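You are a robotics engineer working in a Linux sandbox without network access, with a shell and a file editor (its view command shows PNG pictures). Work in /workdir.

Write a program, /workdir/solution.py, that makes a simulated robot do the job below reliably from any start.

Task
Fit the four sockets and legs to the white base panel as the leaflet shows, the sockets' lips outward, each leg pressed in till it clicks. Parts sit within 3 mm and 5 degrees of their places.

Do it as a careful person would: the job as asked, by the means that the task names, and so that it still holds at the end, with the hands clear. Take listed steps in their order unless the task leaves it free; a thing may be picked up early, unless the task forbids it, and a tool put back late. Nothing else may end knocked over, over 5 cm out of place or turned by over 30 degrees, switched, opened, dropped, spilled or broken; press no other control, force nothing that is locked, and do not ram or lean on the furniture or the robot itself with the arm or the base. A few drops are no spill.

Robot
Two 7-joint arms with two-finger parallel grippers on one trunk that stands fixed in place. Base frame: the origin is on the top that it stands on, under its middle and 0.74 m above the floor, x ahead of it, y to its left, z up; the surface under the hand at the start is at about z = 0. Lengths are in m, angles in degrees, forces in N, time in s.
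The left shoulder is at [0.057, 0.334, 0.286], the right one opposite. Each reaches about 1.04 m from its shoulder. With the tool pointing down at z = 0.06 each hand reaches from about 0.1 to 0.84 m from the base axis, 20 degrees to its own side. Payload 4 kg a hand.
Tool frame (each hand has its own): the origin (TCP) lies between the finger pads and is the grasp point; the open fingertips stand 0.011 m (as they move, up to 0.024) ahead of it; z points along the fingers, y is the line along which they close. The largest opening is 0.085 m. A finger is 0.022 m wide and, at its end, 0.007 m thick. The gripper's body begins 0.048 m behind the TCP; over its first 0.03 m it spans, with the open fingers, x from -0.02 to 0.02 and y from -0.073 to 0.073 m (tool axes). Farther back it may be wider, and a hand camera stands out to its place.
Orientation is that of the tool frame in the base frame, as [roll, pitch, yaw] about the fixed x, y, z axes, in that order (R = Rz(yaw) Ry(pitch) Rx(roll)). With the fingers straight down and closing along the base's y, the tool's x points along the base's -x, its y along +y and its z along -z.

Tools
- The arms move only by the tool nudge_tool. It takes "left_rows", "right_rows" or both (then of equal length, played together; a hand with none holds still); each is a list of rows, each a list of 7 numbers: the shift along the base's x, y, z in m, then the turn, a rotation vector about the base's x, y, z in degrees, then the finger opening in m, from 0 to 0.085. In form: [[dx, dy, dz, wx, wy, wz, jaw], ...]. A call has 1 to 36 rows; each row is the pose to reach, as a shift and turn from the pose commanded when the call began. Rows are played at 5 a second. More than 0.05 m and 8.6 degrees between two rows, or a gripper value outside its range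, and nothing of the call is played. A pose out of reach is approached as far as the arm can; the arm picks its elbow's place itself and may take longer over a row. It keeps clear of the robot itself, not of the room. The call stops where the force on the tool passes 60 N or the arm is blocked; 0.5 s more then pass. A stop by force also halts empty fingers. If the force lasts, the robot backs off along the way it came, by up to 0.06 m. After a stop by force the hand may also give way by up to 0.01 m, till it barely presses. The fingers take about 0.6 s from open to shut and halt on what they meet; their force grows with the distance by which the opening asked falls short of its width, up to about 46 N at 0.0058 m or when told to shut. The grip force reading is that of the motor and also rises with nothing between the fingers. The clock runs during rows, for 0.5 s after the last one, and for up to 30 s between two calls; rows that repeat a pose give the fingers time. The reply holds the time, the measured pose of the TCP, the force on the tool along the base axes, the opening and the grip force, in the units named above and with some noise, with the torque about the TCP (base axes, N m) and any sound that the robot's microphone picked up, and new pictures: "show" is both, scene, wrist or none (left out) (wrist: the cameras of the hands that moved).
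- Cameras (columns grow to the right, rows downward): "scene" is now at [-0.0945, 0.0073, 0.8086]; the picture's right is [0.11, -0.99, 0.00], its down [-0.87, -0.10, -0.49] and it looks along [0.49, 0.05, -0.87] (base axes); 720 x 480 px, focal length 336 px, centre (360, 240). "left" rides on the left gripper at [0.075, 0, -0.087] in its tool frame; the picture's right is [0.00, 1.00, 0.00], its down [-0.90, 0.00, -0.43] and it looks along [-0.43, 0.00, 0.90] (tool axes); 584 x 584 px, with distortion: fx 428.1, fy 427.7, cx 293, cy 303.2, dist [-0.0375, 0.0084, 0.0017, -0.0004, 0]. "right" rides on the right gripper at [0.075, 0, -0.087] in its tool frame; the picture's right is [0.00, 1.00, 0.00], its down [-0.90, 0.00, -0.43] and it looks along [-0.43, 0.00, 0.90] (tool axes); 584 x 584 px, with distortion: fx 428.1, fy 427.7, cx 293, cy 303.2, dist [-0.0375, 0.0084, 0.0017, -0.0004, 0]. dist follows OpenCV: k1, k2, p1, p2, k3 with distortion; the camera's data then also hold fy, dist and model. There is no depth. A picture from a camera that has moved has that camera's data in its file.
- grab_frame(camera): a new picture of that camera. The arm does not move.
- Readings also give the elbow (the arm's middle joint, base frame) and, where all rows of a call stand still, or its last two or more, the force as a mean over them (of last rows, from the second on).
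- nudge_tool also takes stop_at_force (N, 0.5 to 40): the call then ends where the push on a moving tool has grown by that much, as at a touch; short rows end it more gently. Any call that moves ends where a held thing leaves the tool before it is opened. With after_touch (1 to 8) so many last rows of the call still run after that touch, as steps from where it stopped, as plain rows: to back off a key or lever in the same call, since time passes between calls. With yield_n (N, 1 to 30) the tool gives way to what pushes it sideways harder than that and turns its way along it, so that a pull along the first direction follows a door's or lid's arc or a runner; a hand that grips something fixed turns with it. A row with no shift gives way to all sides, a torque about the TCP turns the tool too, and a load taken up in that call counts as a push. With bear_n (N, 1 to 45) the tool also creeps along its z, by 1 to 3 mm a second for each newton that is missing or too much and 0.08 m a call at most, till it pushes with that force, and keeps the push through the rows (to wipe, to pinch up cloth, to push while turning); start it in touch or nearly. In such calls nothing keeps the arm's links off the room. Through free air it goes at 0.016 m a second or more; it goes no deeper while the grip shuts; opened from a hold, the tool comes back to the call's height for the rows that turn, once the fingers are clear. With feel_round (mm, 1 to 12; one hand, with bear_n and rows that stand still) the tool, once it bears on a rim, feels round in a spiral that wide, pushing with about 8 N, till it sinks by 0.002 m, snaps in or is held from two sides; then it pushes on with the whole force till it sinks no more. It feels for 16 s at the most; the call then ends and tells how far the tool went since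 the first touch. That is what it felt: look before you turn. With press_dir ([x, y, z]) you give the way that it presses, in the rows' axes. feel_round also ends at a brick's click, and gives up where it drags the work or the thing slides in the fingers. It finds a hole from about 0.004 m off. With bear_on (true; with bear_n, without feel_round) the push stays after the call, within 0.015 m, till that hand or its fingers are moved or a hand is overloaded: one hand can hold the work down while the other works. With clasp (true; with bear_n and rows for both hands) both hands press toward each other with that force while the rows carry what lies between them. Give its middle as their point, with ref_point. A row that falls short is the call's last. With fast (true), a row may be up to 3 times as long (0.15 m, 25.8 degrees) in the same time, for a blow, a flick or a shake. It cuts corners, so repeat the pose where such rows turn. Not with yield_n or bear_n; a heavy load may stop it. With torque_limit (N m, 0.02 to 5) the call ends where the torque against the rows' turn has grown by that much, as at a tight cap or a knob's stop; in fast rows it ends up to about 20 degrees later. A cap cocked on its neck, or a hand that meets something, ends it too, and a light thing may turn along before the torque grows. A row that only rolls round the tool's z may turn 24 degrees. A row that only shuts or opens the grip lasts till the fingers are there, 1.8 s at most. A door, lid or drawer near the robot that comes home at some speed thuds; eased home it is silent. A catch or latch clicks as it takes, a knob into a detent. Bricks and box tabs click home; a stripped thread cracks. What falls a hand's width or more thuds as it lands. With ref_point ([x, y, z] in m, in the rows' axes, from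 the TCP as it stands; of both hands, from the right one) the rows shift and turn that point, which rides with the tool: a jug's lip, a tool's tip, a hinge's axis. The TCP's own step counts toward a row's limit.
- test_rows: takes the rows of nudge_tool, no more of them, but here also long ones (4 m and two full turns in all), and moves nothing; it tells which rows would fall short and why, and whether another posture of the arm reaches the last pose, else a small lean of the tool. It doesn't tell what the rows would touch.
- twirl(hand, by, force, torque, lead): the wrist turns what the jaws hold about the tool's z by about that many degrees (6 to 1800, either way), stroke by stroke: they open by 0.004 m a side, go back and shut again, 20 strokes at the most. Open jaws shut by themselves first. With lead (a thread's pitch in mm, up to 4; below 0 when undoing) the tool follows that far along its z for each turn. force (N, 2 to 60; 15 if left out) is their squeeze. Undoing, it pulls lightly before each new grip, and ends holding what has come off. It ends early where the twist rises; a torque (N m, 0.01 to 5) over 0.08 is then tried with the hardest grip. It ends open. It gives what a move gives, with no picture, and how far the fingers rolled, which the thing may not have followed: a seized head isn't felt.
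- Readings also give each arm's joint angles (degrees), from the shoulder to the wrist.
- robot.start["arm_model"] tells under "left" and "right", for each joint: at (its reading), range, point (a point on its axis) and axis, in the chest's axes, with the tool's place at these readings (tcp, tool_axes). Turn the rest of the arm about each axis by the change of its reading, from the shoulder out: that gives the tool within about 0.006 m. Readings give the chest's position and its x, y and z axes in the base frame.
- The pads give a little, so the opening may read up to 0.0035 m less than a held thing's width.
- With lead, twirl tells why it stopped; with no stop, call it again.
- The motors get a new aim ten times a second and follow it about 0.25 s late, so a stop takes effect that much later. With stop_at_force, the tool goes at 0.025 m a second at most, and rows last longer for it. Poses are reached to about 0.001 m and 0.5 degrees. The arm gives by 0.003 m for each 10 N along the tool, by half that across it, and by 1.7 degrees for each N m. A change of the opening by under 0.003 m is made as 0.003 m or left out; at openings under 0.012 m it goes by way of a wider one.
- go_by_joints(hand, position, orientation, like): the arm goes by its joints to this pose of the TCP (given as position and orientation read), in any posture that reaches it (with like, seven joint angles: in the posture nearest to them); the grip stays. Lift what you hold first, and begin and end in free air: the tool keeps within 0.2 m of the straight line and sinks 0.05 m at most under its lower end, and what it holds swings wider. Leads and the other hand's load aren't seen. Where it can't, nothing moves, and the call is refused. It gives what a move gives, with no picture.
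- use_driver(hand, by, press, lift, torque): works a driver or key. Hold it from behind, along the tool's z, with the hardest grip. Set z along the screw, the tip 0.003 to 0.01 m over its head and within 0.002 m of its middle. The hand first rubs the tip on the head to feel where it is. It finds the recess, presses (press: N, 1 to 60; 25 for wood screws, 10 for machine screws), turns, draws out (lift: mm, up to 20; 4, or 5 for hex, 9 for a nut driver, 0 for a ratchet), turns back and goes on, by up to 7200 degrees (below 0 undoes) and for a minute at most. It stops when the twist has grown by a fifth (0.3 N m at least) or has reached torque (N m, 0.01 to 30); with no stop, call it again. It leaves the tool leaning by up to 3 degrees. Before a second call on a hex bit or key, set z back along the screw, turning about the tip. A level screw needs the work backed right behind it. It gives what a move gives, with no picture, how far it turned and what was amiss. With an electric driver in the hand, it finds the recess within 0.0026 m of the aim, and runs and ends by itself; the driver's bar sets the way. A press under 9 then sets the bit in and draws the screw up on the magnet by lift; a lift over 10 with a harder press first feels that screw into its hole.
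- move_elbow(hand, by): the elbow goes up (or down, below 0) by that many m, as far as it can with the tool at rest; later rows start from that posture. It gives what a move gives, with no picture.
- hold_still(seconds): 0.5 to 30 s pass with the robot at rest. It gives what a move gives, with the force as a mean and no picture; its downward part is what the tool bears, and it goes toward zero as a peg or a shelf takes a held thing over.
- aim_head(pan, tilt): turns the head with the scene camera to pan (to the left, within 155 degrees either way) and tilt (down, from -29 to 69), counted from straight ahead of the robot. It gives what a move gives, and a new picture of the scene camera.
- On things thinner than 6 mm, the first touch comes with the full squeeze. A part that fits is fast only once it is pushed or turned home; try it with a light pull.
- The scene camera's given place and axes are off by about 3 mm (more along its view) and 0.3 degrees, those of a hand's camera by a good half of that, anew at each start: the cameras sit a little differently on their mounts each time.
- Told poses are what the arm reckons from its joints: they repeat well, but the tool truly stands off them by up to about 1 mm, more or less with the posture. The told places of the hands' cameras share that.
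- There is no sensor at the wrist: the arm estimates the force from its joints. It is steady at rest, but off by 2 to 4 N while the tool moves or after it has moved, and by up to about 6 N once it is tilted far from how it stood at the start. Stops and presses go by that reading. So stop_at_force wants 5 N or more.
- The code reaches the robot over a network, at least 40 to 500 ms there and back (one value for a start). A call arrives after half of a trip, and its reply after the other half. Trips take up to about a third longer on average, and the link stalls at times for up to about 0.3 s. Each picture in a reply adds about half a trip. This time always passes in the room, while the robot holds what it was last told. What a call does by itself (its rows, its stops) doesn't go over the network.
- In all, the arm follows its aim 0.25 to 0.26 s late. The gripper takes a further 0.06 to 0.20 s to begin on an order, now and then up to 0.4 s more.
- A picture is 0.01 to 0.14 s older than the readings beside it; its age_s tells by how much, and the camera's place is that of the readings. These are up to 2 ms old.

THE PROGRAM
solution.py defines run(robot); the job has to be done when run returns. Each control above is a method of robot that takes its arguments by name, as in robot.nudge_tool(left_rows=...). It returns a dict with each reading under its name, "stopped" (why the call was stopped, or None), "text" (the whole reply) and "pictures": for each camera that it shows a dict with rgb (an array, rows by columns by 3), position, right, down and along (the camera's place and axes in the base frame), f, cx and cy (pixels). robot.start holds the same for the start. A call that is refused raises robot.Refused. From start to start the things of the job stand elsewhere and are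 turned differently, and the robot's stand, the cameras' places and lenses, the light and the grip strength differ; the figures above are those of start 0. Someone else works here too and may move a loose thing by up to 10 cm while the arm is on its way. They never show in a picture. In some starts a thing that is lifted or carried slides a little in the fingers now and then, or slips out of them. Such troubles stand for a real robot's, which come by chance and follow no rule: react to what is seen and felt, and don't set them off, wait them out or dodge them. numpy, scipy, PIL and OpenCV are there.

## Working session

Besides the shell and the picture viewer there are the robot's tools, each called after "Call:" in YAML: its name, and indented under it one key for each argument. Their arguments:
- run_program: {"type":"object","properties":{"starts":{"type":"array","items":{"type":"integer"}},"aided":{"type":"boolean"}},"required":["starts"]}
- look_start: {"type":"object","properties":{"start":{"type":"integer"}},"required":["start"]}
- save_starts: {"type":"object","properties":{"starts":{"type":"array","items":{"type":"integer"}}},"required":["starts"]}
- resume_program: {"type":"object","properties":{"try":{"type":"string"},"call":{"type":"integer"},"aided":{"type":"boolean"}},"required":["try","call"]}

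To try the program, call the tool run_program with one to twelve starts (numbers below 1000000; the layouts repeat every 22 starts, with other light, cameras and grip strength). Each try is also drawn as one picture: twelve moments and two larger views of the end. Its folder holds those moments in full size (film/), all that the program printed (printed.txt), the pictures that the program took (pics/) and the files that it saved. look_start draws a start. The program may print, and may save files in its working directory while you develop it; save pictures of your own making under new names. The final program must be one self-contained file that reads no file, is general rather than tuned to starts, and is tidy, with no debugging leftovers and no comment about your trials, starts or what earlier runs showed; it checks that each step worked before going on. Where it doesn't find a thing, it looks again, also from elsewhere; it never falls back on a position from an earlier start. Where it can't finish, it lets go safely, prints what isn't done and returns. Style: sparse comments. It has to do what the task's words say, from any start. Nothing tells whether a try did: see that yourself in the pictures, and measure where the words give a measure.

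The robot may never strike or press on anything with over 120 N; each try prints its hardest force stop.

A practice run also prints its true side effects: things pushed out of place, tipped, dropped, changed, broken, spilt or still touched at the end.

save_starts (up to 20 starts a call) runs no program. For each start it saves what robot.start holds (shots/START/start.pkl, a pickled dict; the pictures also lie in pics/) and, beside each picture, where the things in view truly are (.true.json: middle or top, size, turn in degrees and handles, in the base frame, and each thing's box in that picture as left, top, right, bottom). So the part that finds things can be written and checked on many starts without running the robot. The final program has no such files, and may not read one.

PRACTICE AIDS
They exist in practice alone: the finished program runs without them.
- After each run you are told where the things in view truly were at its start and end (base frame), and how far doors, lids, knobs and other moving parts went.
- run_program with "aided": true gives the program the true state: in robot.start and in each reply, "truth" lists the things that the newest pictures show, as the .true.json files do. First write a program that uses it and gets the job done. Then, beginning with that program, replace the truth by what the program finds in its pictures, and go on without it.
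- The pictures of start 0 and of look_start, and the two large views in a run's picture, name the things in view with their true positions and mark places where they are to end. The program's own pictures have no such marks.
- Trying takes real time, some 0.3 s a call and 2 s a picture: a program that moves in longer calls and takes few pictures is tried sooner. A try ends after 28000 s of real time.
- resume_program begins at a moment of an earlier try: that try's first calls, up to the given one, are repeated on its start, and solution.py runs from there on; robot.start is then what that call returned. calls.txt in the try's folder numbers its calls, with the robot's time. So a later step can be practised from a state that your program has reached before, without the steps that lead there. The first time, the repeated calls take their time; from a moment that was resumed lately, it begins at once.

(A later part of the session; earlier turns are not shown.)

```bash
cd /workdir && mkdir -p v && python3 - <<'E'
import json,pickle,numpy as np,cv2
for s in range(20,26):
    d=json.load(open(f'/workdir/shots/{s}/pics/000_scene.true.json'))
    print('---',s)
    for t in d['things']:
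        print('  ',t['name'],t['centre'],t['yaw'],t['tilt'],t['foot_top_z'])
st=pickle.load(open('shots/0/start.pkl','rb'))
for k,v in st.items():
    if k=='pictures':
        for c,p in v.items(): print(c,{a:(b if a!='rgb' else b.shape) for a,b in p.items()})
    else: print(k,':',v)
for s in range(26):
    st=pickle.load(open(f'shots/{s}/start.pkl','rb'))
    print(s,st['left_position'],st['right_position'],st['left_orientation'],st['right_orientation'],st['head pan, tilt'],st['chest position'],st['pictures']['scene']['position'],st['pictures']['scene']['f'],st['pictures']['left']['f'],st['pictures']['left']['rgb'].shape,st['pictures']['scene']['rgb'].shape)
ims=[]
for s in range(22):
    im=cv2.imread(f'shots/{s}/pics/000_scene.png'); ims.append(im)
for k in range(0,22,6):
    g=ims[k:k+6]
    while len(g)<6: g.append(g[0]*0)
    cv2.imwrite(f'v/sc{k}.png',np.vstack([np.hstack(g[i:i+2]) for i in (0,2,4)]))
E
```

```text
--- 20
   cabinet base panel [0.465, 0.0, 0.009] 90.0 0 [0.0, 0.018]
   leg socket [0.364, -0.498, 0.021] 118.0 23 [-0.011, 0.053]
   leg socket [0.413, -0.289, 0.031] -89.0 16 [-0.004, 0.065]
   leg socket [0.407, 0.224, 0.025] 19.0 6 [0.0, 0.051]
   leg socket [0.527, 0.477, 0.021] 135.0 23 [-0.011, 0.053]
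   plinth leg [0.571, -0.401, 0.041] 98.0 91 [0.014, 0.069]
   plinth leg [0.559, -0.312, 0.041] 98.0 91 [0.014, 0.069]
   plinth leg [0.55, 0.295, 0.041] 90.0 91 [0.014, 0.069]
   plinth leg [0.55, 0.385, 0.041] 90.0 91 [0.014, 0.069]
   leg parts board [0.48, 0.34, 0.02] 90.0 0 [0.0, 0.04]
   leg parts board [0.496, -0.366, 0.02] 98.0 0 [0.0, 0.04]
   leg leaflet [0.173, 0.028, 0.133] 92.0 0 [0.0, 0.265]
--- 21
   cabinet base panel [0.482, 0.021, 0.009] 88.0 0 [0.0, 0.018]
   leg socket [0.616, -0.197, 0.021] 24.0 23 [-0.011, 0.053]
   leg socket [0.397, -0.24, 0.021] 175.0 23 [-0.011, 0.053]
   leg socket [0.65, 0.181, 0.021] -92.0 23 [-0.011, 0.053]
   leg socket [0.335, 0.408, 0.031] -30.0 18 [-0.006, 0.067]
   plinth leg [0.551, -0.4, 0.041] 92.0 91 [0.014, 0.069]
   plinth leg [0.548, -0.31, 0.041] 92.0 91 [0.014, 0.069]
   plinth leg [0.55, 0.295, 0.041] 90.0 91 [0.014, 0.069]
   plinth leg [0.55, 0.385, 0.041] 90.0 91 [0.014, 0.069]
   leg parts board [0.48, 0.34, 0.02] 90.0 0 [0.0, 0.04]
   leg leaflet [0.173, -0.009, 0.133] 92.0 0 [0.0, 0.265]
   leg parts board [0.48, -0.357, 0.02] 92.0 0 [0.0, 0.04]
--- 22
   cabinet base panel [0.465, 0.0, 0.009] 90.0 0 [0.0, 0.018]
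   leg socket [0.46, -0.445, 0.034] 35.0 13 [0.007, 0.062]
   leg socket [0.346, -0.291, 0.021] 19.0 5 [-0.002, 0.045]
   leg socket [0.422, 0.269, 0.035] -128.0 0 [0.014, 0.056]
   leg socket [0.364, 0.43, 0.03] -111.0 26 [-0.011, 0.071]
   plinth leg [0.579, -0.383, 0.041] 103.0 91 [0.014, 0.069]
   plinth leg [0.558, -0.296, 0.041] 103.0 91 [0.014, 0.069]
   plinth leg [0.55, 0.295, 0.041] 90.0 91 [0.014, 0.069]
   plinth leg [0.55, 0.385, 0.041] 90.0 91 [0.014, 0.069]
   leg parts board [0.48, 0.34, 0.02] 90.0 0 [0.0, 0.04]
   leg leaflet [0.172, 0.011, 0.133] 92.0 0 [0.0, 0.265]
   leg parts board [0.5, -0.355, 0.02] 103.0 0 [0.0, 0.04]
--- 23
   cabinet base panel [0.466, 0.005, 0.009] 92.0 0 [0.0, 0.018]
   leg socket [0.366, -0.448, 0.031] 58.0 17 [-0.005, 0.067]
   leg socket [0.44, -0.27, 0.03] -70.0 26 [-0.011, 0.071]
   leg socket [0.348, 0.301, 0.03] 48.0 26 [-0.011, 0.071]
   leg socket [0.466, 0.465, 0.021] 137.0 4 [-0.002, 0.044]
   plinth leg [0.539, -0.408, 0.041] 88.0 91 [0.014, 0.069]
   plinth leg [0.542, -0.318, 0.041] 88.0 91 [0.014, 0.069]
   plinth leg [0.56, 0.287, 0.041] 85.0 91 [0.014, 0.069]
   plinth leg [0.569, 0.376, 0.041] 85.0 91 [0.014, 0.069]
   leg parts board [0.471, -0.361, 0.02] 88.0 0 [0.0, 0.04]
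   leg leaflet [0.155, 0.002, 0.133] 90.0 0 [0.0, 0.265]
   leg parts board [0.495, 0.338, 0.02] 85.0 0 [0.0, 0.04]
--- 24
   cabinet base panel [0.479, 0.014, 0.009] 84.0 0 [0.0, 0.018]
   leg socket [0.481, -0.497, 0.022] 97.0 1 [0.0, 0.043]
   leg socket [0.323, -0.422, 0.024] 169.0 17 [-0.013, 0.06]
   leg socket [0.437, 0.469, 0.021] -3.0 0 [0.0, 0.042]
   leg socket [0.328, 0.312, 0.025] -136.0 21 [-0.013, 0.064]
   plinth leg [0.569, -0.382, 0.041] 110.0 91 [0.014, 0.069]
   plinth leg [0.538, -0.298, 0.041] 110.0 91 [0.014, 0.069]
   plinth leg [0.55, 0.295, 0.041] 90.0 91 [0.014, 0.069]
   plinth leg [0.55, 0.385, 0.041] 90.0 91 [0.014, 0.069]
   leg parts board [0.48, 0.34, 0.02] 90.0 0 [0.0, 0.04]
   leg parts board [0.488, -0.364, 0.02] 110.0 0 [0.0, 0.04]
   leg leaflet [0.18, -0.01, 0.133] 87.0 0 [0.0, 0.265]
--- 25
   cabinet base panel [0.438, -0.025, 0.009] 88.0 0 [0.0, 0.018]
   leg socket [0.561, -0.479, 0.021] -16.0 0 [0.0, 0.042]
   leg socket [0.397, -0.295, 0.035] 180.0 0 [0.014, 0.056]
   leg socket [0.392, 0.202, 0.025] 165.0 6 [0.0, 0.05]
   leg socket [0.335, 0.445, 0.021] 136.0 23 [-0.011, 0.053]
   plinth leg [0.55, -0.385, 0.041] 90.0 91 [0.014, 0.069]
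   plinth leg [0.55, -0.295, 0.041] 90.0 91 [0.014, 0.069]
   plinth leg [0.532, 0.267, 0.041] 88.0 91 [0.014, 0.069]
   plinth leg [0.535, 0.357, 0.041] 88.0 91 [0.014, 0.069]
   leg parts board [0.48, -0.34, 0.02] 90.0 0 [0.0, 0.04]
   leg parts board [0.463, 0.314, 0.02] 88.0 0 [0.0, 0.04]
   leg leaflet [0.168, 0.007, 0.133] 89.0 0 [0.0, 0.265]
stopped : None
text : clock: 0.0
left_position: [0.4644, 0.2815, 0.346]
left_orientation: [-180.0, 0.0, -180.0]
left_ft_force: [0.0, 0.0, -0.1]
left_torque: [-0.01, 0.0, 0.01]
left_finger_gap: 0.0851
left_grip_force: 0.0
left_joint angles: [-37.8, 26.6, -70.1, 82.7, 24.9, 87.8, 148.8]
left_elbow: [0.1991, 0.4499, 0.6651]
right_position: [0.496, -0.2225, 0.2821]
right_orientation: [180.0, 0.1, -180.0]
right_ft_force: [0.1, 0.0, 0.0]
right_torque: [0.01, 0.0, -0.01]
right_finger_gap: 0.0851
right_grip_force: 0.0
right_joint angles: [-23.9, 33.7, -64.1, 84.4, 30.4, 80.7, 138.9]
right_elbow: [0.2651, -0.4311, 0.639]
chest position: [-0.0002, 0.0001, 0.2859]
chest axes: [[1.0, -0.0004, 0.0], [0.0004, 1.0, 0.0], [0.0, 0.0, 1.0]]
head pan, tilt: [6.4, 60.6]
clock : 0.0
left_position : [0.4644, 0.2815, 0.346]
left_orientation : [-180.0, 0.0, -180.0]
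left_ft_force : [0.0, 0.0, -0.1]
left_torque : [-0.01, 0.0, 0.01]
left_finger_gap : 0.0851
left_grip_force : 0.0
left_joint angles : [-37.8, 26.6, -70.1, 82.7, 24.9, 87.8, 148.8]
left_elbow : [0.1991, 0.4499, 0.6651]
right_position : [0.496, -0.2225, 0.2821]
right_orientation : [180.0, 0.1, -180.0]
right_ft_force : [0.1, 0.0, 0.0]
right_torque : [0.01, 0.0, -0.01]
right_finger_gap : 0.0851
right_grip_force : 0.0
right_joint angles : [-23.9, 33.7, -64.1, 84.4, 30.4, 80.7, 138.9]
right_elbow : [0.2651, -0.4311, 0.639]
chest position : [-0.0002, 0.0001, 0.2859]
chest axes : [[1.0, -0.0004, 0.0], [0.0004, 1.0, 0.0], [0.0, 0.0, 1.0]]
head pan, tilt : [6.4, 60.6]
scene {'position': array([-0.0945,  0.0073,  0.8086]), 'right': array([ 0.1107, -0.9939,  0.    ]), 'down': array([-0.8662, -0.0964, -0.4904]), 'along': array([ 0.4874,  0.0543, -0.8715]), 'f': 335.5, 'cx': 360.0, 'cy': 240.0, 'age_s': 0.096, 'rgb': (480, 720, 3)}
right {'position': array([ 0.4209, -0.222 ,  0.3685]), 'right': array([ 9.0e-04,  1.0e+00, -1.5e-03]), 'down': array([ 9.021e-01, -3.000e-04,  4.314e-01]), 'along': array([ 0.4314, -0.0017, -0.9021]), 'f': 428.1, 'cx': 293.0, 'cy': 303.2, 'fy': 427.7, 'dist': array([-0.0375,  0.0084,  0.0017, -0.0004,  0.    ]), 'model': 'radial', 'age_s': 0.073, 'rgb': (584, 584, 3)}
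left {'position': array([0.3896, 0.2806, 0.4337]), 'right': array([ 1.5e-03,  1.0e+00, -7.0e-04]), 'down': array([ 0.9027, -0.0012,  0.4303]), 'along': array([ 0.4303, -0.0013, -0.9027]), 'f': 428.1, 'cx': 293.0, 'cy': 303.2, 'fy': 427.7, 'dist': array([-0.0375,  0.0084,  0.0017, -0.0004,  0.    ]), 'model': 'radial', 'age_s': 0.07, 'rgb': (584, 584, 3)}
arm_model : {'left': {'at': [-37.82, 26.6, -70.13, 82.73, 24.92, 87.83, 148.79], 'range': [[-175.0, 175.0], [-126.0, 126.0], [-175.0, 175.0], [2.0, 145.0], [-175.0, 175.0], [-117.0, 117.0], [-175.0, 175.0]], 'point': [[0.06, 0.33, -0.1283], [0.0567, 0.3342, 0.0], [0.1272, 0.397, 0.1881], [0.1987, 0.4498, 0.3789], [0.374, 0.3369, 0.3737], [0.4645, 0.282, 0.3697], [0.4644, 0.2818, 0.2023]], 'axis': [[0.0, 0.0, -1.0], [-0.6131, 0.79, 0.0], [0.3537, 0.2745, 0.8942], [0.4559, 0.7841, -0.4211], [0.8549, -0.5174, -0.0378], [0.5178, 0.8555, 0.0], [0.0, 0.0, -1.0]], 'slides': [False, False, False, False, False, False, False], 'tcp': [0.4644, 0.2818, 0.0602], 'tool_axes': [[-1.0, -0.0005, 0.0], [-0.0005, 1.0, 0.0], [0.0, 0.0, -1.0]]}, 'right': {'at': [-23.95, 33.69, -64.05, 84.44, 30.42, 80.69, 138.94], 'range': [[-175.0, 175.0], [-126.0, 126.0], [-175.0, 175.0], [2.0, 145.0], [-175.0, 175.0], [-117.0, 117.0], [-175.0, 175.0]], 'point': [[0.06, -0.33, -0.1283], [0.0578, -0.3349, 0.0], [0.1619, -0.3881, 0.1751], [0.2653, -0.431, 0.3533], [0.4171, -0.2912, 0.3229], [0.4957, -0.2223, 0.3059], [0.4958, -0.2223, 0.1384]], 'axis': [[0.0, 0.0, 1.0], [0.4059, 0.9139, 0.0], [-0.5069, 0.2251, -0.8321], [-0.5062, 0.7036, 0.4988], [-0.7435, -0.649, 0.161], [-0.6577, 0.7533, -0.0011], [-0.0013, 0.0003, 1.0]], 'slides': [False, False, False, False, False, False, False], 'tcp': [0.496, -0.2223, -0.0036], 'tool_axes': [[-1.0, -0.0012, -0.0013], [-0.0012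, 1.0, -0.0003], [0.0013, -0.0003, -1.0]]}}
0 [0.4644, 0.2815, 0.346] [0.496, -0.2225, 0.2821] [-180.0, 0.0, -180.0] [180.0, 0.1, -180.0] [6.4, 60.6] [-0.0002, 0.0001, 0.2859] [-0.0945  0.0073  0.8086] 335.5 428.1 (584, 584, 3) (480, 720, 3)
1 [0.5009, 0.2132, 0.2942] [0.4473, -0.1076, 0.2452] [-179.8, 0.1, -179.9] [180.0, 0.0, 180.0] [-2.4, 56.2] [0.0, 0.0, 0.2858] [-0.0892 -0.003   0.8139] 370.5 428.1 (584, 584, 3) (480, 720, 3)
2 [0.4049, 0.2173, 0.3487] [0.4258, -0.1742, 0.3199] [-179.9, 0.0, -180.0] [180.0, 0.0, -180.0] [-4.8, 48.9] [0.0001, 0.0001, 0.2857] [-0.0823 -0.0065  0.8234] 343.7 428.1 (584, 584, 3) (480, 720, 3)
3 [0.5029, 0.2072, 0.2859] [0.4353, -0.1485, 0.3085] [180.0, 0.0, 180.0] [-179.9, 0.0, 179.9] [2.0, 55.5] [0.0, 0.0, 0.2858] [-0.0885  0.0026  0.8147] 344.0 428.1 (584, 584, 3) (480, 720, 3)
4 [0.4353, 0.1482, 0.3406] [0.4308, -0.1607, 0.3095] [180.0, 0.0, 180.0] [180.0, 0.0, -180.0] [-0.4, 63.5] [-0.0001, 0.0, 0.2858] [-9.750e-02 -4.000e-04  8.054e-01] 328.4 428.1 (584, 584, 3) (480, 720, 3)
5 [0.474, 0.2655, 0.2488] [0.4279, -0.1684, 0.3173] [180.0, 0.0, 179.9] [180.0, 0.0, -180.0] [0.7, 55.9] [0.0001, -0.0, 0.286] [-0.0888  0.001   0.8144] 348.8 428.1 (584, 584, 3) (480, 720, 3)
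6 [0.4082, 0.2128, 0.3209] [0.4326, -0.1536, 0.2663] [-179.9, 0.0, 179.9] [180.0, 0.0, 180.0] [-0.5, 54.3] [-0.0001, 0.0001, 0.2858] [-8.730e-02 -6.000e-04  8.162e-01] 269.6 428.1 (584, 584, 3) (480, 720, 3)
7 [0.4896, 0.2366, 0.268] [0.4272, -0.17, 0.333] [-180.0, 0.1, 180.0] [179.9, 0.0, 179.9] [-5.2, 55.7] [0.0, -0.0, 0.2858] [-0.089  -0.0064  0.8145] 351.5 428.1 (584, 584, 3) (480, 720, 3)
8 [0.442, 0.1273, 0.2911] [0.4956, -0.2244, 0.2841] [-180.0, 0.0, -180.0] [-180.0, 0.1, 179.9] [2.7, 56.2] [-0.0001, -0.0, 0.2859] [-0.0893  0.0034  0.8139] 279.4 428.1 (584, 584, 3) (480, 720, 3)
9 [0.473, 0.2686, 0.2523] [0.5002, -0.2132, 0.2957] [179.9, 0.1, 179.9] [179.9, 0.1, 179.9] [-1.8, 52.6] [-0.0, 0.0002, 0.2857] [-0.0855 -0.0023  0.8184] 282.3 428.1 (584, 584, 3) (480, 720, 3)
10 [0.4798, 0.2548, 0.2475] [0.4348, -0.1483, 0.2666] [-180.0, 0.0, 179.9] [180.0, 0.1, 180.0] [-0.9, 55.6] [0.0001, -0.0002, 0.2859] [-0.0885 -0.001   0.8147] 309.2 428.1 (584, 584, 3) (480, 720, 3)
11 [0.4822, 0.2517, 0.3068] [0.4275, -0.1691, 0.3411] [180.0, 0.0, -180.0] [180.0, 0.0, 179.9] [0.3, 54.9] [-0.0, 0.0, 0.2857] [-8.790e-02  3.000e-04  8.155e-01] 355.3 428.1 (584, 584, 3) (480, 720, 3)
12 [0.4805, 0.2538, 0.2719] [0.4472, -0.1074, 0.3124] [-180.0, 0.0, -180.0] [-180.0, 0.0, -180.0] [-2.2, 54.0] [0.0002, 0.0, 0.2859] [-0.0869 -0.0028  0.8167] 330.6 428.1 (584, 584, 3) (480, 720, 3)
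13 [0.427, 0.1697, 0.3311] [0.4388, -0.1403, 0.3455] [-180.0, 0.0, 179.9] [180.0, 0.1, -180.0] [-12.1, 58.3] [-0.0002, -0.0001, 0.2858] [-0.093  -0.0143  0.8114] 276.8 428.1 (584, 584, 3) (480, 720, 3)
14 [0.5126, 0.3723, 0.2778] [0.4379, -0.1407, 0.3445] [-179.9, 0.1, 179.9] [180.0, -0.1, -180.0] [-3.1, 53.8] [-0.0, -0.0001, 0.2858] [-0.0868 -0.004   0.8169] 351.2 428.1 (584, 584, 3) (480, 720, 3)
15 [0.4218, 0.1827, 0.3006] [0.4214, -0.1838, 0.2611] [180.0, 0.0, -180.0] [-180.0, 0.0, 180.0] [4.7, 55.8] [-0.0001, 0.0001, 0.2858] [-0.089   0.0058  0.8144] 353.9 428.1 (584, 584, 3) (480, 720, 3)
16 [0.4384, 0.1382, 0.3348] [0.4271, -0.1702, 0.2809] [180.0, 0.0, 179.8] [179.9, 0.0, 179.9] [-18.4, 48.1] [-0.0002, 0.0002, 0.2858] [-0.0853 -0.0248  0.8246] 282.7 428.1 (584, 584, 3) (480, 720, 3)
17 [0.4179, 0.1919, 0.3398] [0.4286, -0.1649, 0.3214] [180.0, 0.0, 180.0] [179.9, 0.1, -180.0] [-1.5, 55.7] [0.0001, 0.0, 0.2858] [-0.0887 -0.0019  0.8144] 285.9 428.1 (584, 584, 3) (480, 720, 3)
18 [0.5029, 0.206, 0.2762] [0.4179, -0.1917, 0.2652] [180.0, 0.0, -180.0] [180.0, 0.0, 179.9] [-3.4, 56.4] [-0.0001, 0.0, 0.2859] [-0.0895 -0.0041  0.8137] 322.1 428.1 (584, 584, 3) (480, 720, 3)
19 [0.403, 0.2211, 0.3124] [0.4245, -0.1764, 0.3256] [-179.9, -0.1, 180.0] [179.9, 0.0, 180.0] [9.3, 50.4] [0.0, -0.0001, 0.2858] [-0.0844  0.0124  0.8213] 333.1 428.1 (584, 584, 3) (480, 720, 3)
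20 [0.459, 0.2916, 0.2618] [0.4346, -0.1506, 0.2487] [-180.0, 0.0, -180.0] [180.0, 0.0, 179.9] [-5.5, 59.2] [0.0, 0.0001, 0.2858] [-0.0928 -0.0064  0.8103] 272.2 428.1 (584, 584, 3) (480, 720, 3)
21 [0.467, 0.2779, 0.3471] [0.4434, -0.1212, 0.2964] [180.0, 0.0, -180.0] [179.9, 0.0, -180.0] [3.6, 54.4] [0.0001, 0.0001, 0.2857] [-0.0874  0.0047  0.8162] 353.5 428.1 (584, 584, 3) (480, 720, 3)
22 [0.4966, 0.2207, 0.2578] [0.4424, -0.1259, 0.3443] [-180.0, 0.0, 180.0] [180.0, 0.1, -179.9] [-2.7, 54.9] [0.0, 0.0, 0.2859] [-0.0878 -0.0034  0.8156] 274.0 428.1 (584, 584, 3) (480, 720, 3)
23 [0.3921, 0.2417, 0.3488] [0.4426, -0.126, 0.2601] [-180.0, 0.1, 180.0] [-180.0, 0.1, -180.0] [1.6, 56.0] [0.0, 0.0001, 0.2857] [-0.089   0.002   0.8142] 285.8 428.1 (584, 584, 3) (480, 720, 3)
24 [0.4826, 0.2514, 0.3306] [0.4258, -0.1737, 0.311] [180.0, 0.1, -179.9] [180.0, 0.0, -180.0] [0.0, 55.7] [0.0002, 0.0001, 0.2859] [-0.0887 -0.      0.8145] 286.2 428.1 (584, 584, 3) (480, 720, 3)
25 [0.4694, 0.2736, 0.34] [0.4248, -0.1765, 0.2567] [180.0, 0.0, 179.9] [179.9, 0.1, 179.9] [0.1, 56.6] [0.0, -0.0, 0.2858] [-8.960e-02  2.000e-04  8.134e-01] 314.2 428.1 (584, 584, 3) (480, 720, 3)
```

View /workdir/v/sc0.png

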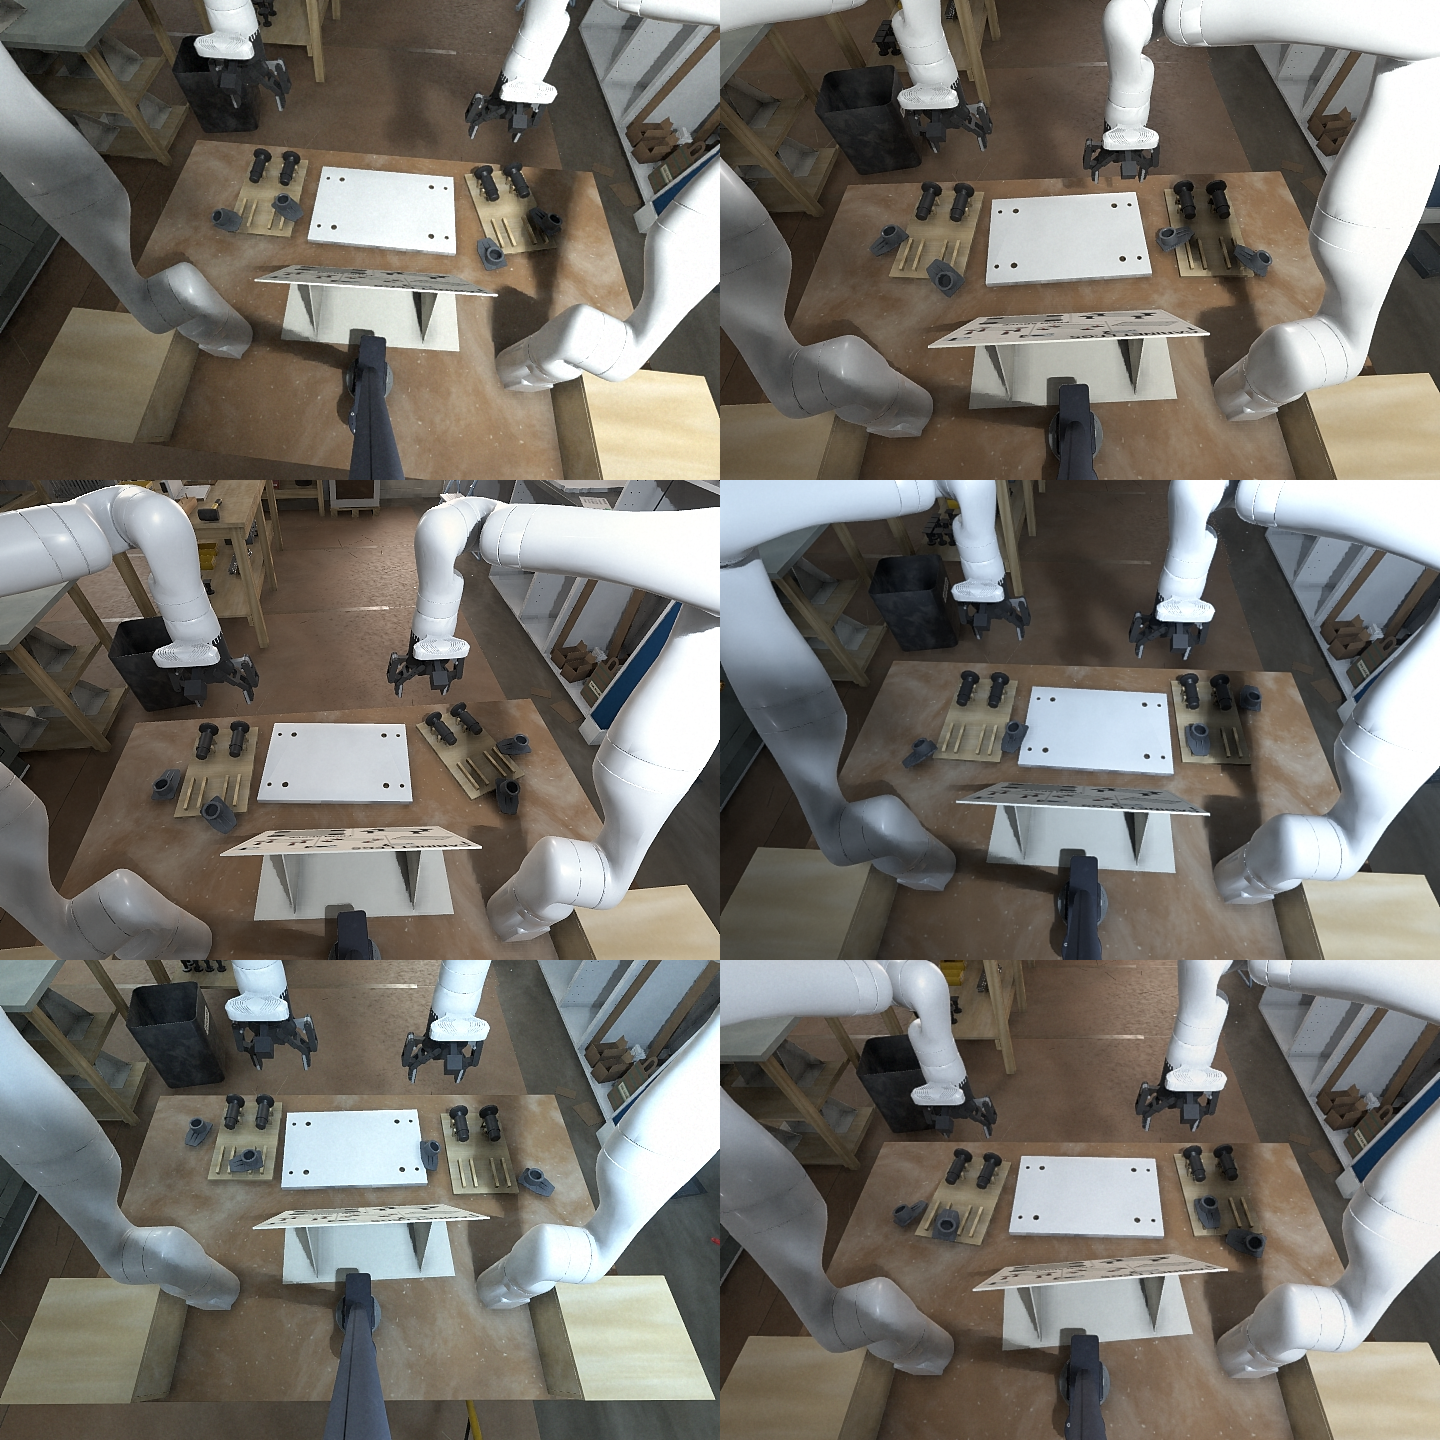

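View /workdir/v/sc6.png

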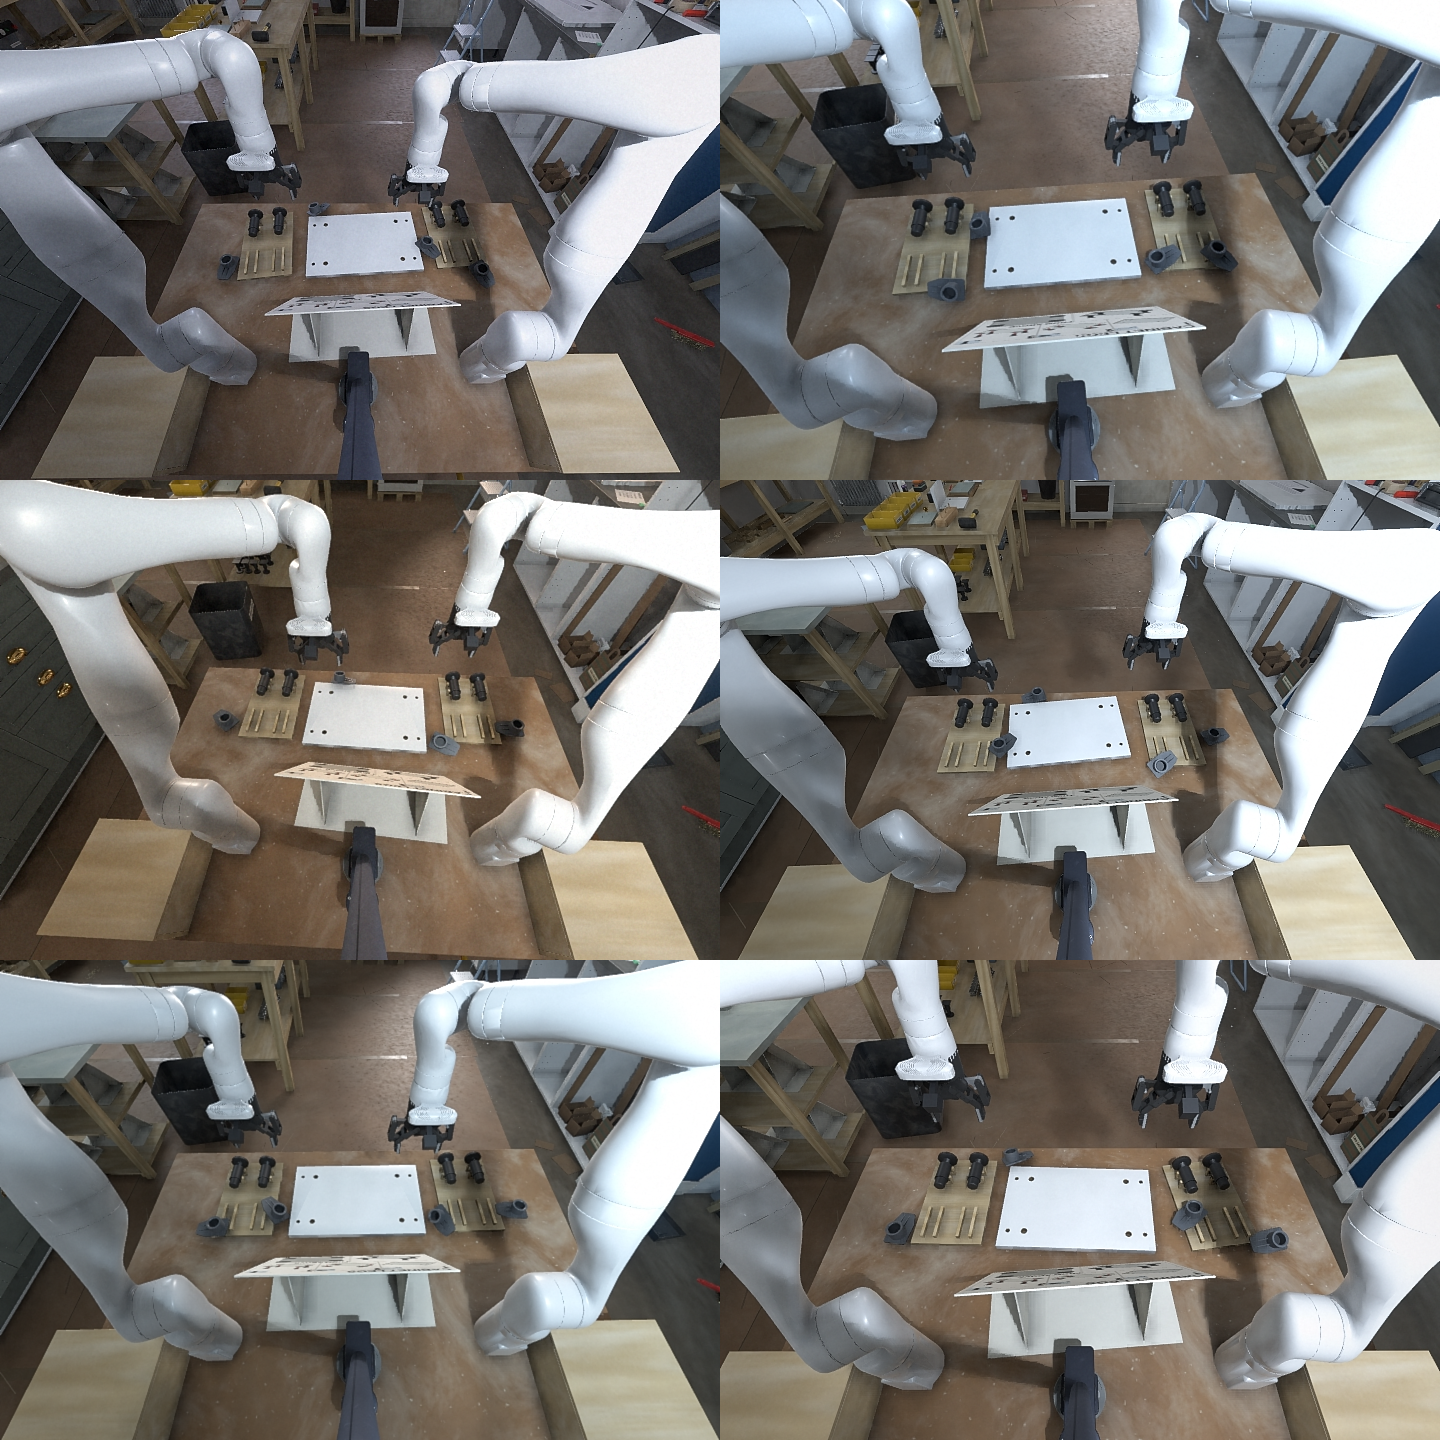

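Call:
look_start:
  start: 7

```text
clock: 0.0
left_position: [0.4896, 0.2366, 0.268]
left_orientation: [-180.0, 0.1, 180.0]
left_ft_force: [-0.1, -0.1, 0.2]
left_torque: [0.02, -0.02, -0.01]
left_finger_gap: 0.0853
left_grip_force: 0.0
left_joint angles: [-20.3, 27.5, -49.6, 88.4, 21.4, 74.0, 147.9]
left_elbow: [0.2349, 0.4029, 0.6611]
right_position: [0.4272, -0.17, 0.333]
right_orientation: [179.9, 0.0, 179.9]
right_ft_force: [0.0, 0.0, 0.1]
right_torque: [-0.01, 0.01, -0.01]
right_finger_gap: 0.0853
right_grip_force: 0.0
right_joint angles: [-13.8, 19.2, -51.9, 86.2, 15.1, 81.9, 141.3]
right_elbow: [0.1879, -0.37, 0.685]
chest position: [0.0, -0.0, 0.2858]
chest axes: [[1.0, -0.0004, 0.0], [0.0004, 1.0, 0.0], [0.0, 0.0, 1.0]]
head pan, tilt: [-5.2, 55.7]
pictures: runs/003_start7/pics/000_scene.png, runs/003_start7/pics/000_right.png, runs/003_start7/pics/000_left.png
```

```bash
cd /workdir && mkdir -p dev && cat > dev/base.py <<'E'
import json, pickle
import numpy as np, cv2
from scipy.spatial.transform import Rotation as Rot
DOWN = np.diag([-1.0, 1.0, -1.0])
CAM_P = np.array([0.075, 0, -0.087]); CAM_A = np.array([-0.4305, 0, 0.9026])
def rot(ax, deg):
    ax = np.eye(3)['xyz'.index(ax)] if isinstance(ax, str) else np.asarray(ax, float) / np.linalg.norm(ax)
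    return Rot.from_rotvec(ax * np.radians(deg)).as_matrix()
class B:
    def __init__(s, robot):
        s.r = robot; s.last = robot.start; s.jaw = {'left': .085, 'right': .085}; s.log = []
    def pose(s, h):
        return np.array(s.last[h + '_position']), Rot.from_euler('xyz', s.last[h + '_orientation'], degrees=True).as_matrix()
    def go(s, h, p=None, R=None, jaw=None, step=0.04, turn=7, show=None, hold=0, **kw):
        p0, R0 = s.pose(h)
        p = p0 if p is None else np.asarray(p, float); R = R0 if R is None else R
        if jaw is not None: s.jaw[h] = jaw
        d = p - p0; w = Rot.from_matrix(R @ R0.T).as_rotvec(degrees=True)
        n = int(max(1, np.ceil(np.linalg.norm(d) / step), np.ceil(np.linalg.norm(w) / turn)))
        n = min(n, 36 - hold)
        rows = [[*(d * k / n), *(w * k / n), s.jaw[h]] for k in range(1, n + 1)]
        rows += [rows[-1]] * hold
        rows = [[float(x) for x in r] for r in rows]
        if show: kw['show'] = show
        s.last = s.r.nudge_tool(**{h + '_rows': rows}, **kw)
        p1, R1 = s.pose(h)
        print('go', h, np.round(p, 4), 'err', np.round((p1 - p) * 1000, 1), np.round(Rot.from_matrix(R1 @ R.T).as_rotvec(degrees=True), 2), 'stop', s.last['stopped'], 'q', s.last[h + '_joint angles'], 'F', s.last[h + '_ft_force'], 'gap', s.last[h + '_finger_gap'], 't', s.last['clock'])
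        if show: s.keep()
        return s.last
    def keep(s):
        s.log.append({k: v for k, v in s.last.items()})
    def look(s, h, target, R, dist):
        p = np.asarray(target) - R @ (CAM_P + CAM_A * dist)
        return s.go(h, p, R, show='wrist', hold=1)
    def save(s):
        pickle.dump(s.log, open('log.pkl', 'wb'))
E
cat dev/base.py > solution.py; cat >> solution.py <<'E'
def run(robot):
    b = B(robot)
    print(robot.start.get('truth'))
    b.go('right', [0.45, -0.35, 0.3])
    b.go('left', [0.5, 0.1, 0.3], rot('z', 90) @ DOWN)
    print(b.last['text']); print(list(b.last.keys()))
    R = rot('z', 179) @ DOWN
    b.go('left', [0.5, 0.05, 0.3], R)
    b.look('left', [0.21, 0.01, 0.04], rot('y', 25) @ R, 0.45)
    print(b.last['text'])
    for y in (0.11, -0.09):
        for z in (0.14, 0.03):
            b.look('left', [0.2 + (0.14 - z) * 0.4, y, z], rot('y', 30) @ R, 0.25)
    b.go('left', [0.5, 0.1, 0.3], R)
    b.save()
E
```

```text
(no output)
```

Call:
run_program:
  starts: [0]
  aided: true

```text
start 0: the program ran to its end; ended at 20 s after 9 calls; force stops 0; side effects: none; picture: runs/004_start0/film.png
truly, at the start (base frame, m): cabinet base panel middle [0.465, 0.0, 0.009], turned 90.0 degrees; leg socket middle [0.46, -0.445, 0.034], turned 35.0 degrees; leg socket middle [0.346, -0.291, 0.021], turned 19.0 degrees; leg socket middle [0.422, 0.269, 0.035], turned -128.0 degrees; leg socket middle [0.364, 0.43, 0.03], turned -111.0 degrees; plinth leg middle [0.579, -0.383, 0.041], turned 103.0 degrees; plinth leg middle [0.558, -0.296, 0.041], turned 103.0 degrees; plinth leg middle [0.55, 0.295, 0.041], turned 90.0 degrees; plinth leg middle [0.55, 0.385, 0.041], turned 90.0 degrees; leg parts board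 middle [0.5, -0.356, 0.02], turned 103.0 degrees; leg parts board middle [0.48, 0.34, 0.02], turned 90.0 degrees; leg leaflet middle [0.172, 0.011, 0.133], turned 92.0 degrees
truly, at the end (base frame, m): cabinet base panel middle [0.465, 0.0, 0.009], turned 90.0 degrees; leg socket middle [0.46, -0.445, 0.034], turned 35.0 degrees; leg socket middle [0.346, -0.291, 0.021], turned 19.0 degrees; leg socket middle [0.422, 0.269, 0.035], turned -128.0 degrees; leg socket middle [0.364, 0.43, 0.03], turned -111.0 degrees; plinth leg middle [0.579, -0.383, 0.041], turned 103.0 degrees; plinth leg middle [0.558, -0.296, 0.041], turned 103.0 degrees; plinth leg middle [0.55, 0.295, 0.041], turned 90.0 degrees; plinth leg middle [0.55, 0.385, 0.041], turned 90.0 degrees; leg parts board middle [0.5, -0.356, 0.02], turned 103.0 degrees; leg parts board middle [0.48, 0.34, 0.02], turned 90.0 degrees; leg leaflet middle [0.172, 0.011, 0.133], turned 92.0 degrees
sition: [-0.0002, 0.0001, 0.2859]
chest axes: [[1.0, 0.0, 0.0], [0.0, 1.0, 0.0], [0.0, 0.0, 1.0]]
head pan, tilt: [6.4, 60.6]
['stopped', 'text', 'clock', 'left_position', 'left_orientation', 'left_ft_force', 'left_torque', 'left_finger_gap', 'left_grip_force', 'left_joint angles', 'left_elbow', 'right_position', 'right_orientation', 'right_ft_force', 'right_torque', 'right_finger_gap', 'right_grip_force', 'right_joint angles', 'right_elbow', "left joints allow a turn about the tool's z of", 'chest position', 'chest axes', 'head pan, tilt', 'truth', 'pictures']
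go left [0.5  0.05 0.3 ] err [-0.1 -0.4  0.6] [ 0.3 -0.   0.1] stop None q [22.2, 31.5, -19.0, 66.7, 10.1, 83.5, -38.9] F [1.4, 0.8, 0.6] gap 0.0851 t 8.2
go left [0.4525 0.0079 0.2791] err [0.3 0.8 0.6] [-0.03 -0.2  -0.28] stop None q [23.7, 47.2, -21.3, 47.7, -0.5, 106.4, -39.9] F [1.3, 0.5, -0.1] gap 0.0851 t 9.9
clock: 9.9
left_position: [0.4528, 0.0087, 0.2797]
left_orientation: [179.5, 24.8, -1.4]
left_ft_force: [1.3, 0.5, -0.1]
left_torque: [0.09, 0.13, -0.06]
left_finger_gap: 0.0851
left_grip_force: 0.1
left_joint angles: [23.7, 47.2, -21.3, 47.7, -0.5, 106.4, -39.9]
left_elbow: [0.3431, 0.2119, 0.5742]
right_position: [0.4498, -0.3497, 0.2998]
right_orientation: [180.0, 0.1, -180.0]
right_ft_force: [-1.9, 0.8, 1.6]
right_torque: [0.0, -0.32, 0.01]
right_finger_gap: 0.0851
right_grip_force: 0.2
right_joint angles: [-51.0, 26.8, -71.6, 92.6, 25.8, 79.4, 156.4]
right_elbow: [0.1681, -0.479, 0.6641]
left joints allow a turn about the tool's z of: [240.0, -150.0]
chest position: [-0.0002, 0.0001, 0.2859]
chest axes: [[1.0, 0.0, 0.0], [0.0, 1.0, 0.0], [0.0, 0.0, 1.0]]
head pan, tilt: [6.4, 60.6]
go left [0.2976 0.1094 0.2438] err [-0.3 -0.  -0.3] [-0.1   0.11  0.22] stop None q [12.7, 27.1, -24.0, 94.3, -7.0, 85.2, -33.8] F [-0.1, -0.3, -1.3] gap 0.0851 t 11.9
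go left [0.3416 0.1094 0.1338] err [-0.2 -0.4 -0.1] [0.07 0.1  0.12] stop None q [13.0, 40.5, -22.0, 94.4, -2.0, 73.0, -31.3] F [0.8, 1.5, -0.7] gap 0.0851 t 13.5
go left [ 0.2976 -0.0906  0.2438] err [ 0.1 -0.2 -0.2] [0.07 0.   0.12] stop None q [35.4, 43.2, -23.8, 65.6, -8.4, 91.4, -53.7] F [1.9, 0.5, -0.3] gap 0.0851 t 15.7
go left [ 0.3416 -0.0906  0.1338] err [ 0.2  0.1 -0.3] [-0.02  0.01 -0.43] stop None q [33.4, 53.8, -22.7, 65.8, -4.5, 82.7, -47.7] F [0.2, 0.7, 0.3] gap 0.0851 t 17.4
go left [0.5 0.1 0.3] err [0.2 0.7 1. ] [-0.1 -0.1  0.1] stop None q [17.4, 27.3, -16.6, 73.0, 7.6, 80.5, -32.5] F [0.0, -0.3, -0.8] gap 0.0851 t 19.9
```

```bash
cd /workdir; ls -R runs/004_start0 | head -60; cat runs/004_start0/calls.txt | cut -c1-200; head -c 1500 runs/004_start0/printed.txt; python3 - <<'E'
import pickle,cv2,numpy as np
L=pickle.load(open('/workdir/runs/004_start0/log.pkl','rb'))
ims=[l['pictures']['left']['rgb'][::-1,::-1,::-1] for l in L]
cv2.imwrite('/workdir/v/leaf0.png',cv2.resize(ims[0],None,fx=2,fy=2,interpolation=cv2.INTER_CUBIC))
cv2.imwrite('/workdir/v/leaf1.png',np.vstack([np.hstack([ims[3],ims[1]]),np.hstack([ims[4],ims[2]])]))
E
```

```text
runs/004_start0:
calls.txt
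film
film.png
log.pkl
pics
printed.txt
solution.py

runs/004_start0/film:
00_0s.png
01_0s.png
02_8s.png
03_8s.png
04_8s.png
05_14s.png
06_14s.png
07_20s.png
08_20s.png
09_20s.png
10_20s.png
11_20s.png

runs/004_start0/pics:
000_left.json
000_left.png
000_right.json
000_right.png
000_scene.json
000_scene.png
005_left.json
005_left.png
006_left.json
006_left.png
007_left.json
007_left.png
009_left.json
009_left.png
010_left.json
010_left.png
1 1.6 s nudge_tool
2 4.9 s nudge_tool
3 8.2 s nudge_tool
4 9.9 s nudge_tool
5 11.9 s nudge_tool
6 13.5 s nudge_tool
7 15.7 s nudge_tool
8 17.4 s nudge_tool
9 19.9 s nudge_tool
[{'name': 'cabinet base panel', 'centre': [0.465, 0.0, 0.009], 'size': [0.4, 0.26, 0.018], 'yaw': 90.0, 'tilt': 0, 'foot_top_z': [0.0, 0.018]}, {'name': 'leg socket', 'centre': [0.46, -0.445, 0.034], 'size': [0.091, 0.058, 0.042], 'yaw': 35.0, 'tilt': 13, 'foot_top_z': [0.007, 0.062]}, {'name': 'leg socket', 'centre': [0.346, -0.291, 0.021], 'size': [0.091, 0.058, 0.042], 'yaw': 19.0, 'tilt': 5, 'foot_top_z': [-0.002, 0.045]}, {'name': 'leg socket', 'centre': [0.422, 0.269, 0.035], 'size': [0.091, 0.058, 0.042], 'yaw': -128.0, 'tilt': 0, 'foot_top_z': [0.014, 0.056]}, {'name': 'leg socket', 'centre': [0.364, 0.43, 0.03], 'size': [0.091, 0.058, 0.042], 'yaw': -111.0, 'tilt': 26, 'foot_top_z': [-0.011, 0.071]}, {'name': 'plinth leg', 'centre': [0.579, -0.383, 0.041], 'size': [0.053, 0.053, 0.105], 'yaw': 103.0, 'tilt': 91, 'foot_top_z': [0.014, 0.069]}, {'name': 'plinth leg', 'centre': [0.558, -0.296, 0.041], 'size': [0.053, 0.053, 0.105], 'yaw': 103.0, 'tilt': 91, 'foot_top_z': [0.014, 0.069]}, {'name': 'plinth leg', 'centre': [0.55, 0.295, 0.041], 'size': [0.053, 0.053, 0.105], 'yaw': 90.0, 'tilt': 91, 'foot_top_z': [0.014, 0.069]}, {'name': 'plinth leg', 'centre':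 [0.55, 0.385, 0.041], 'size': [0.053, 0.053, 0.105], 'yaw': 90.0, 'tilt': 91, 'foot_top_z': [0.014, 0.069]}, {'name': 'leg parts board', 'centre': [0.5, -0.356, 0.02], 'size': [0.18, 0.28, 0.04], 'yaw': 103.0, 'tilt': 0, 'foot_top_z': [0.0, 0.04]}, {'name': 'leg parts board', 'centre': [0.48, 0.34, 0.02], 'size': [
```

View /workdir/v/leaf1.png

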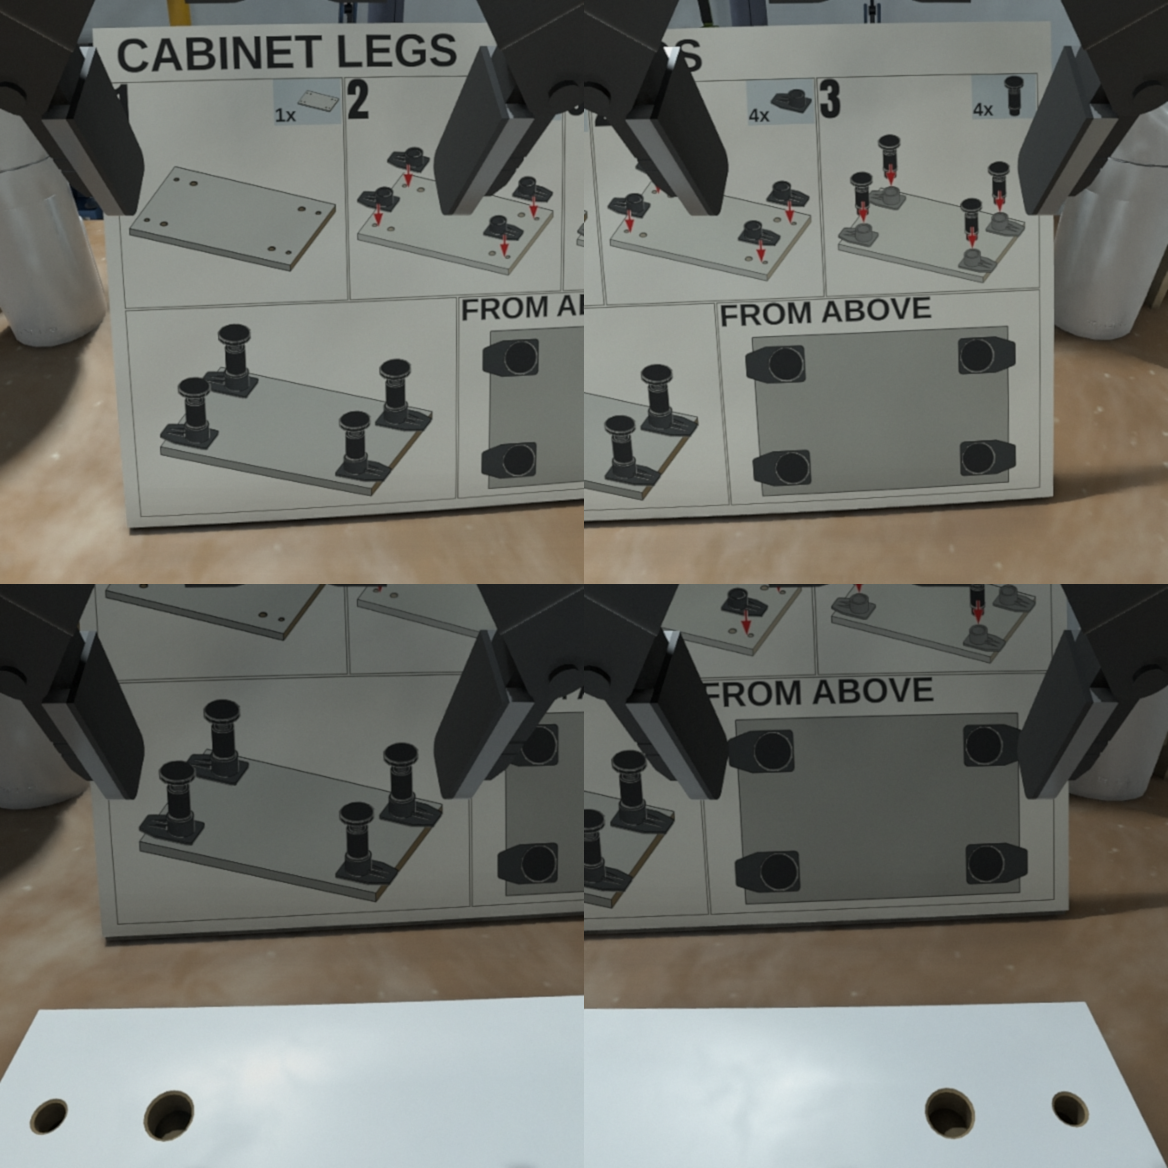

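```bash
cd /workdir
cat dev/base.py > solution.py; cat >> solution.py <<'E'
def run(robot):
    b = B(robot)
    b.go('right', [0.45, -0.35, 0.3])
    S = [0.422, 0.269, 0.035]
    for yaw, pitch, d in [(0, 25, .19), (0, 0, .19), (52, 25, .19), (52, -20, .19), (142, -30, .2), (142, 25, .19), (232, -25, .2), (100, -10, .19)]:
        b.go('left', b.pose('left')[0] * [1, 1, 0] + [0, 0, .16])
        b.look('left', S, rot('z', yaw) @ rot('y', pitch) @ DOWN, d)
    L = [0.55, 0.295, 0.041]
    for yaw, pitch, d in [(90, 25, .19), (90, -30, .2), (0, 25, .19), (0, -20, .2), (180, -20, .21)]:
        b.go('left', b.pose('left')[0] * [1, 1, 0] + [0, 0, .17], rot('z', 90) @ DOWN)
        b.look('left', L, rot('z', yaw) @ rot('y', pitch) @ DOWN, d)
    H = [0.38, 0.16, 0.018]
    for yaw, pitch, d in [(90, 25, .17), (0, 0, .17), (180, 0, .17)]:
        b.go('left', b.pose('left')[0] * [1, 1, 0] + [0, 0, .17], rot('z', 90) @ DOWN)
        b.look('left', H, rot('z', yaw) @ rot('y', pitch) @ DOWN, d)
    b.save()
E
```

```text
(no output)
```

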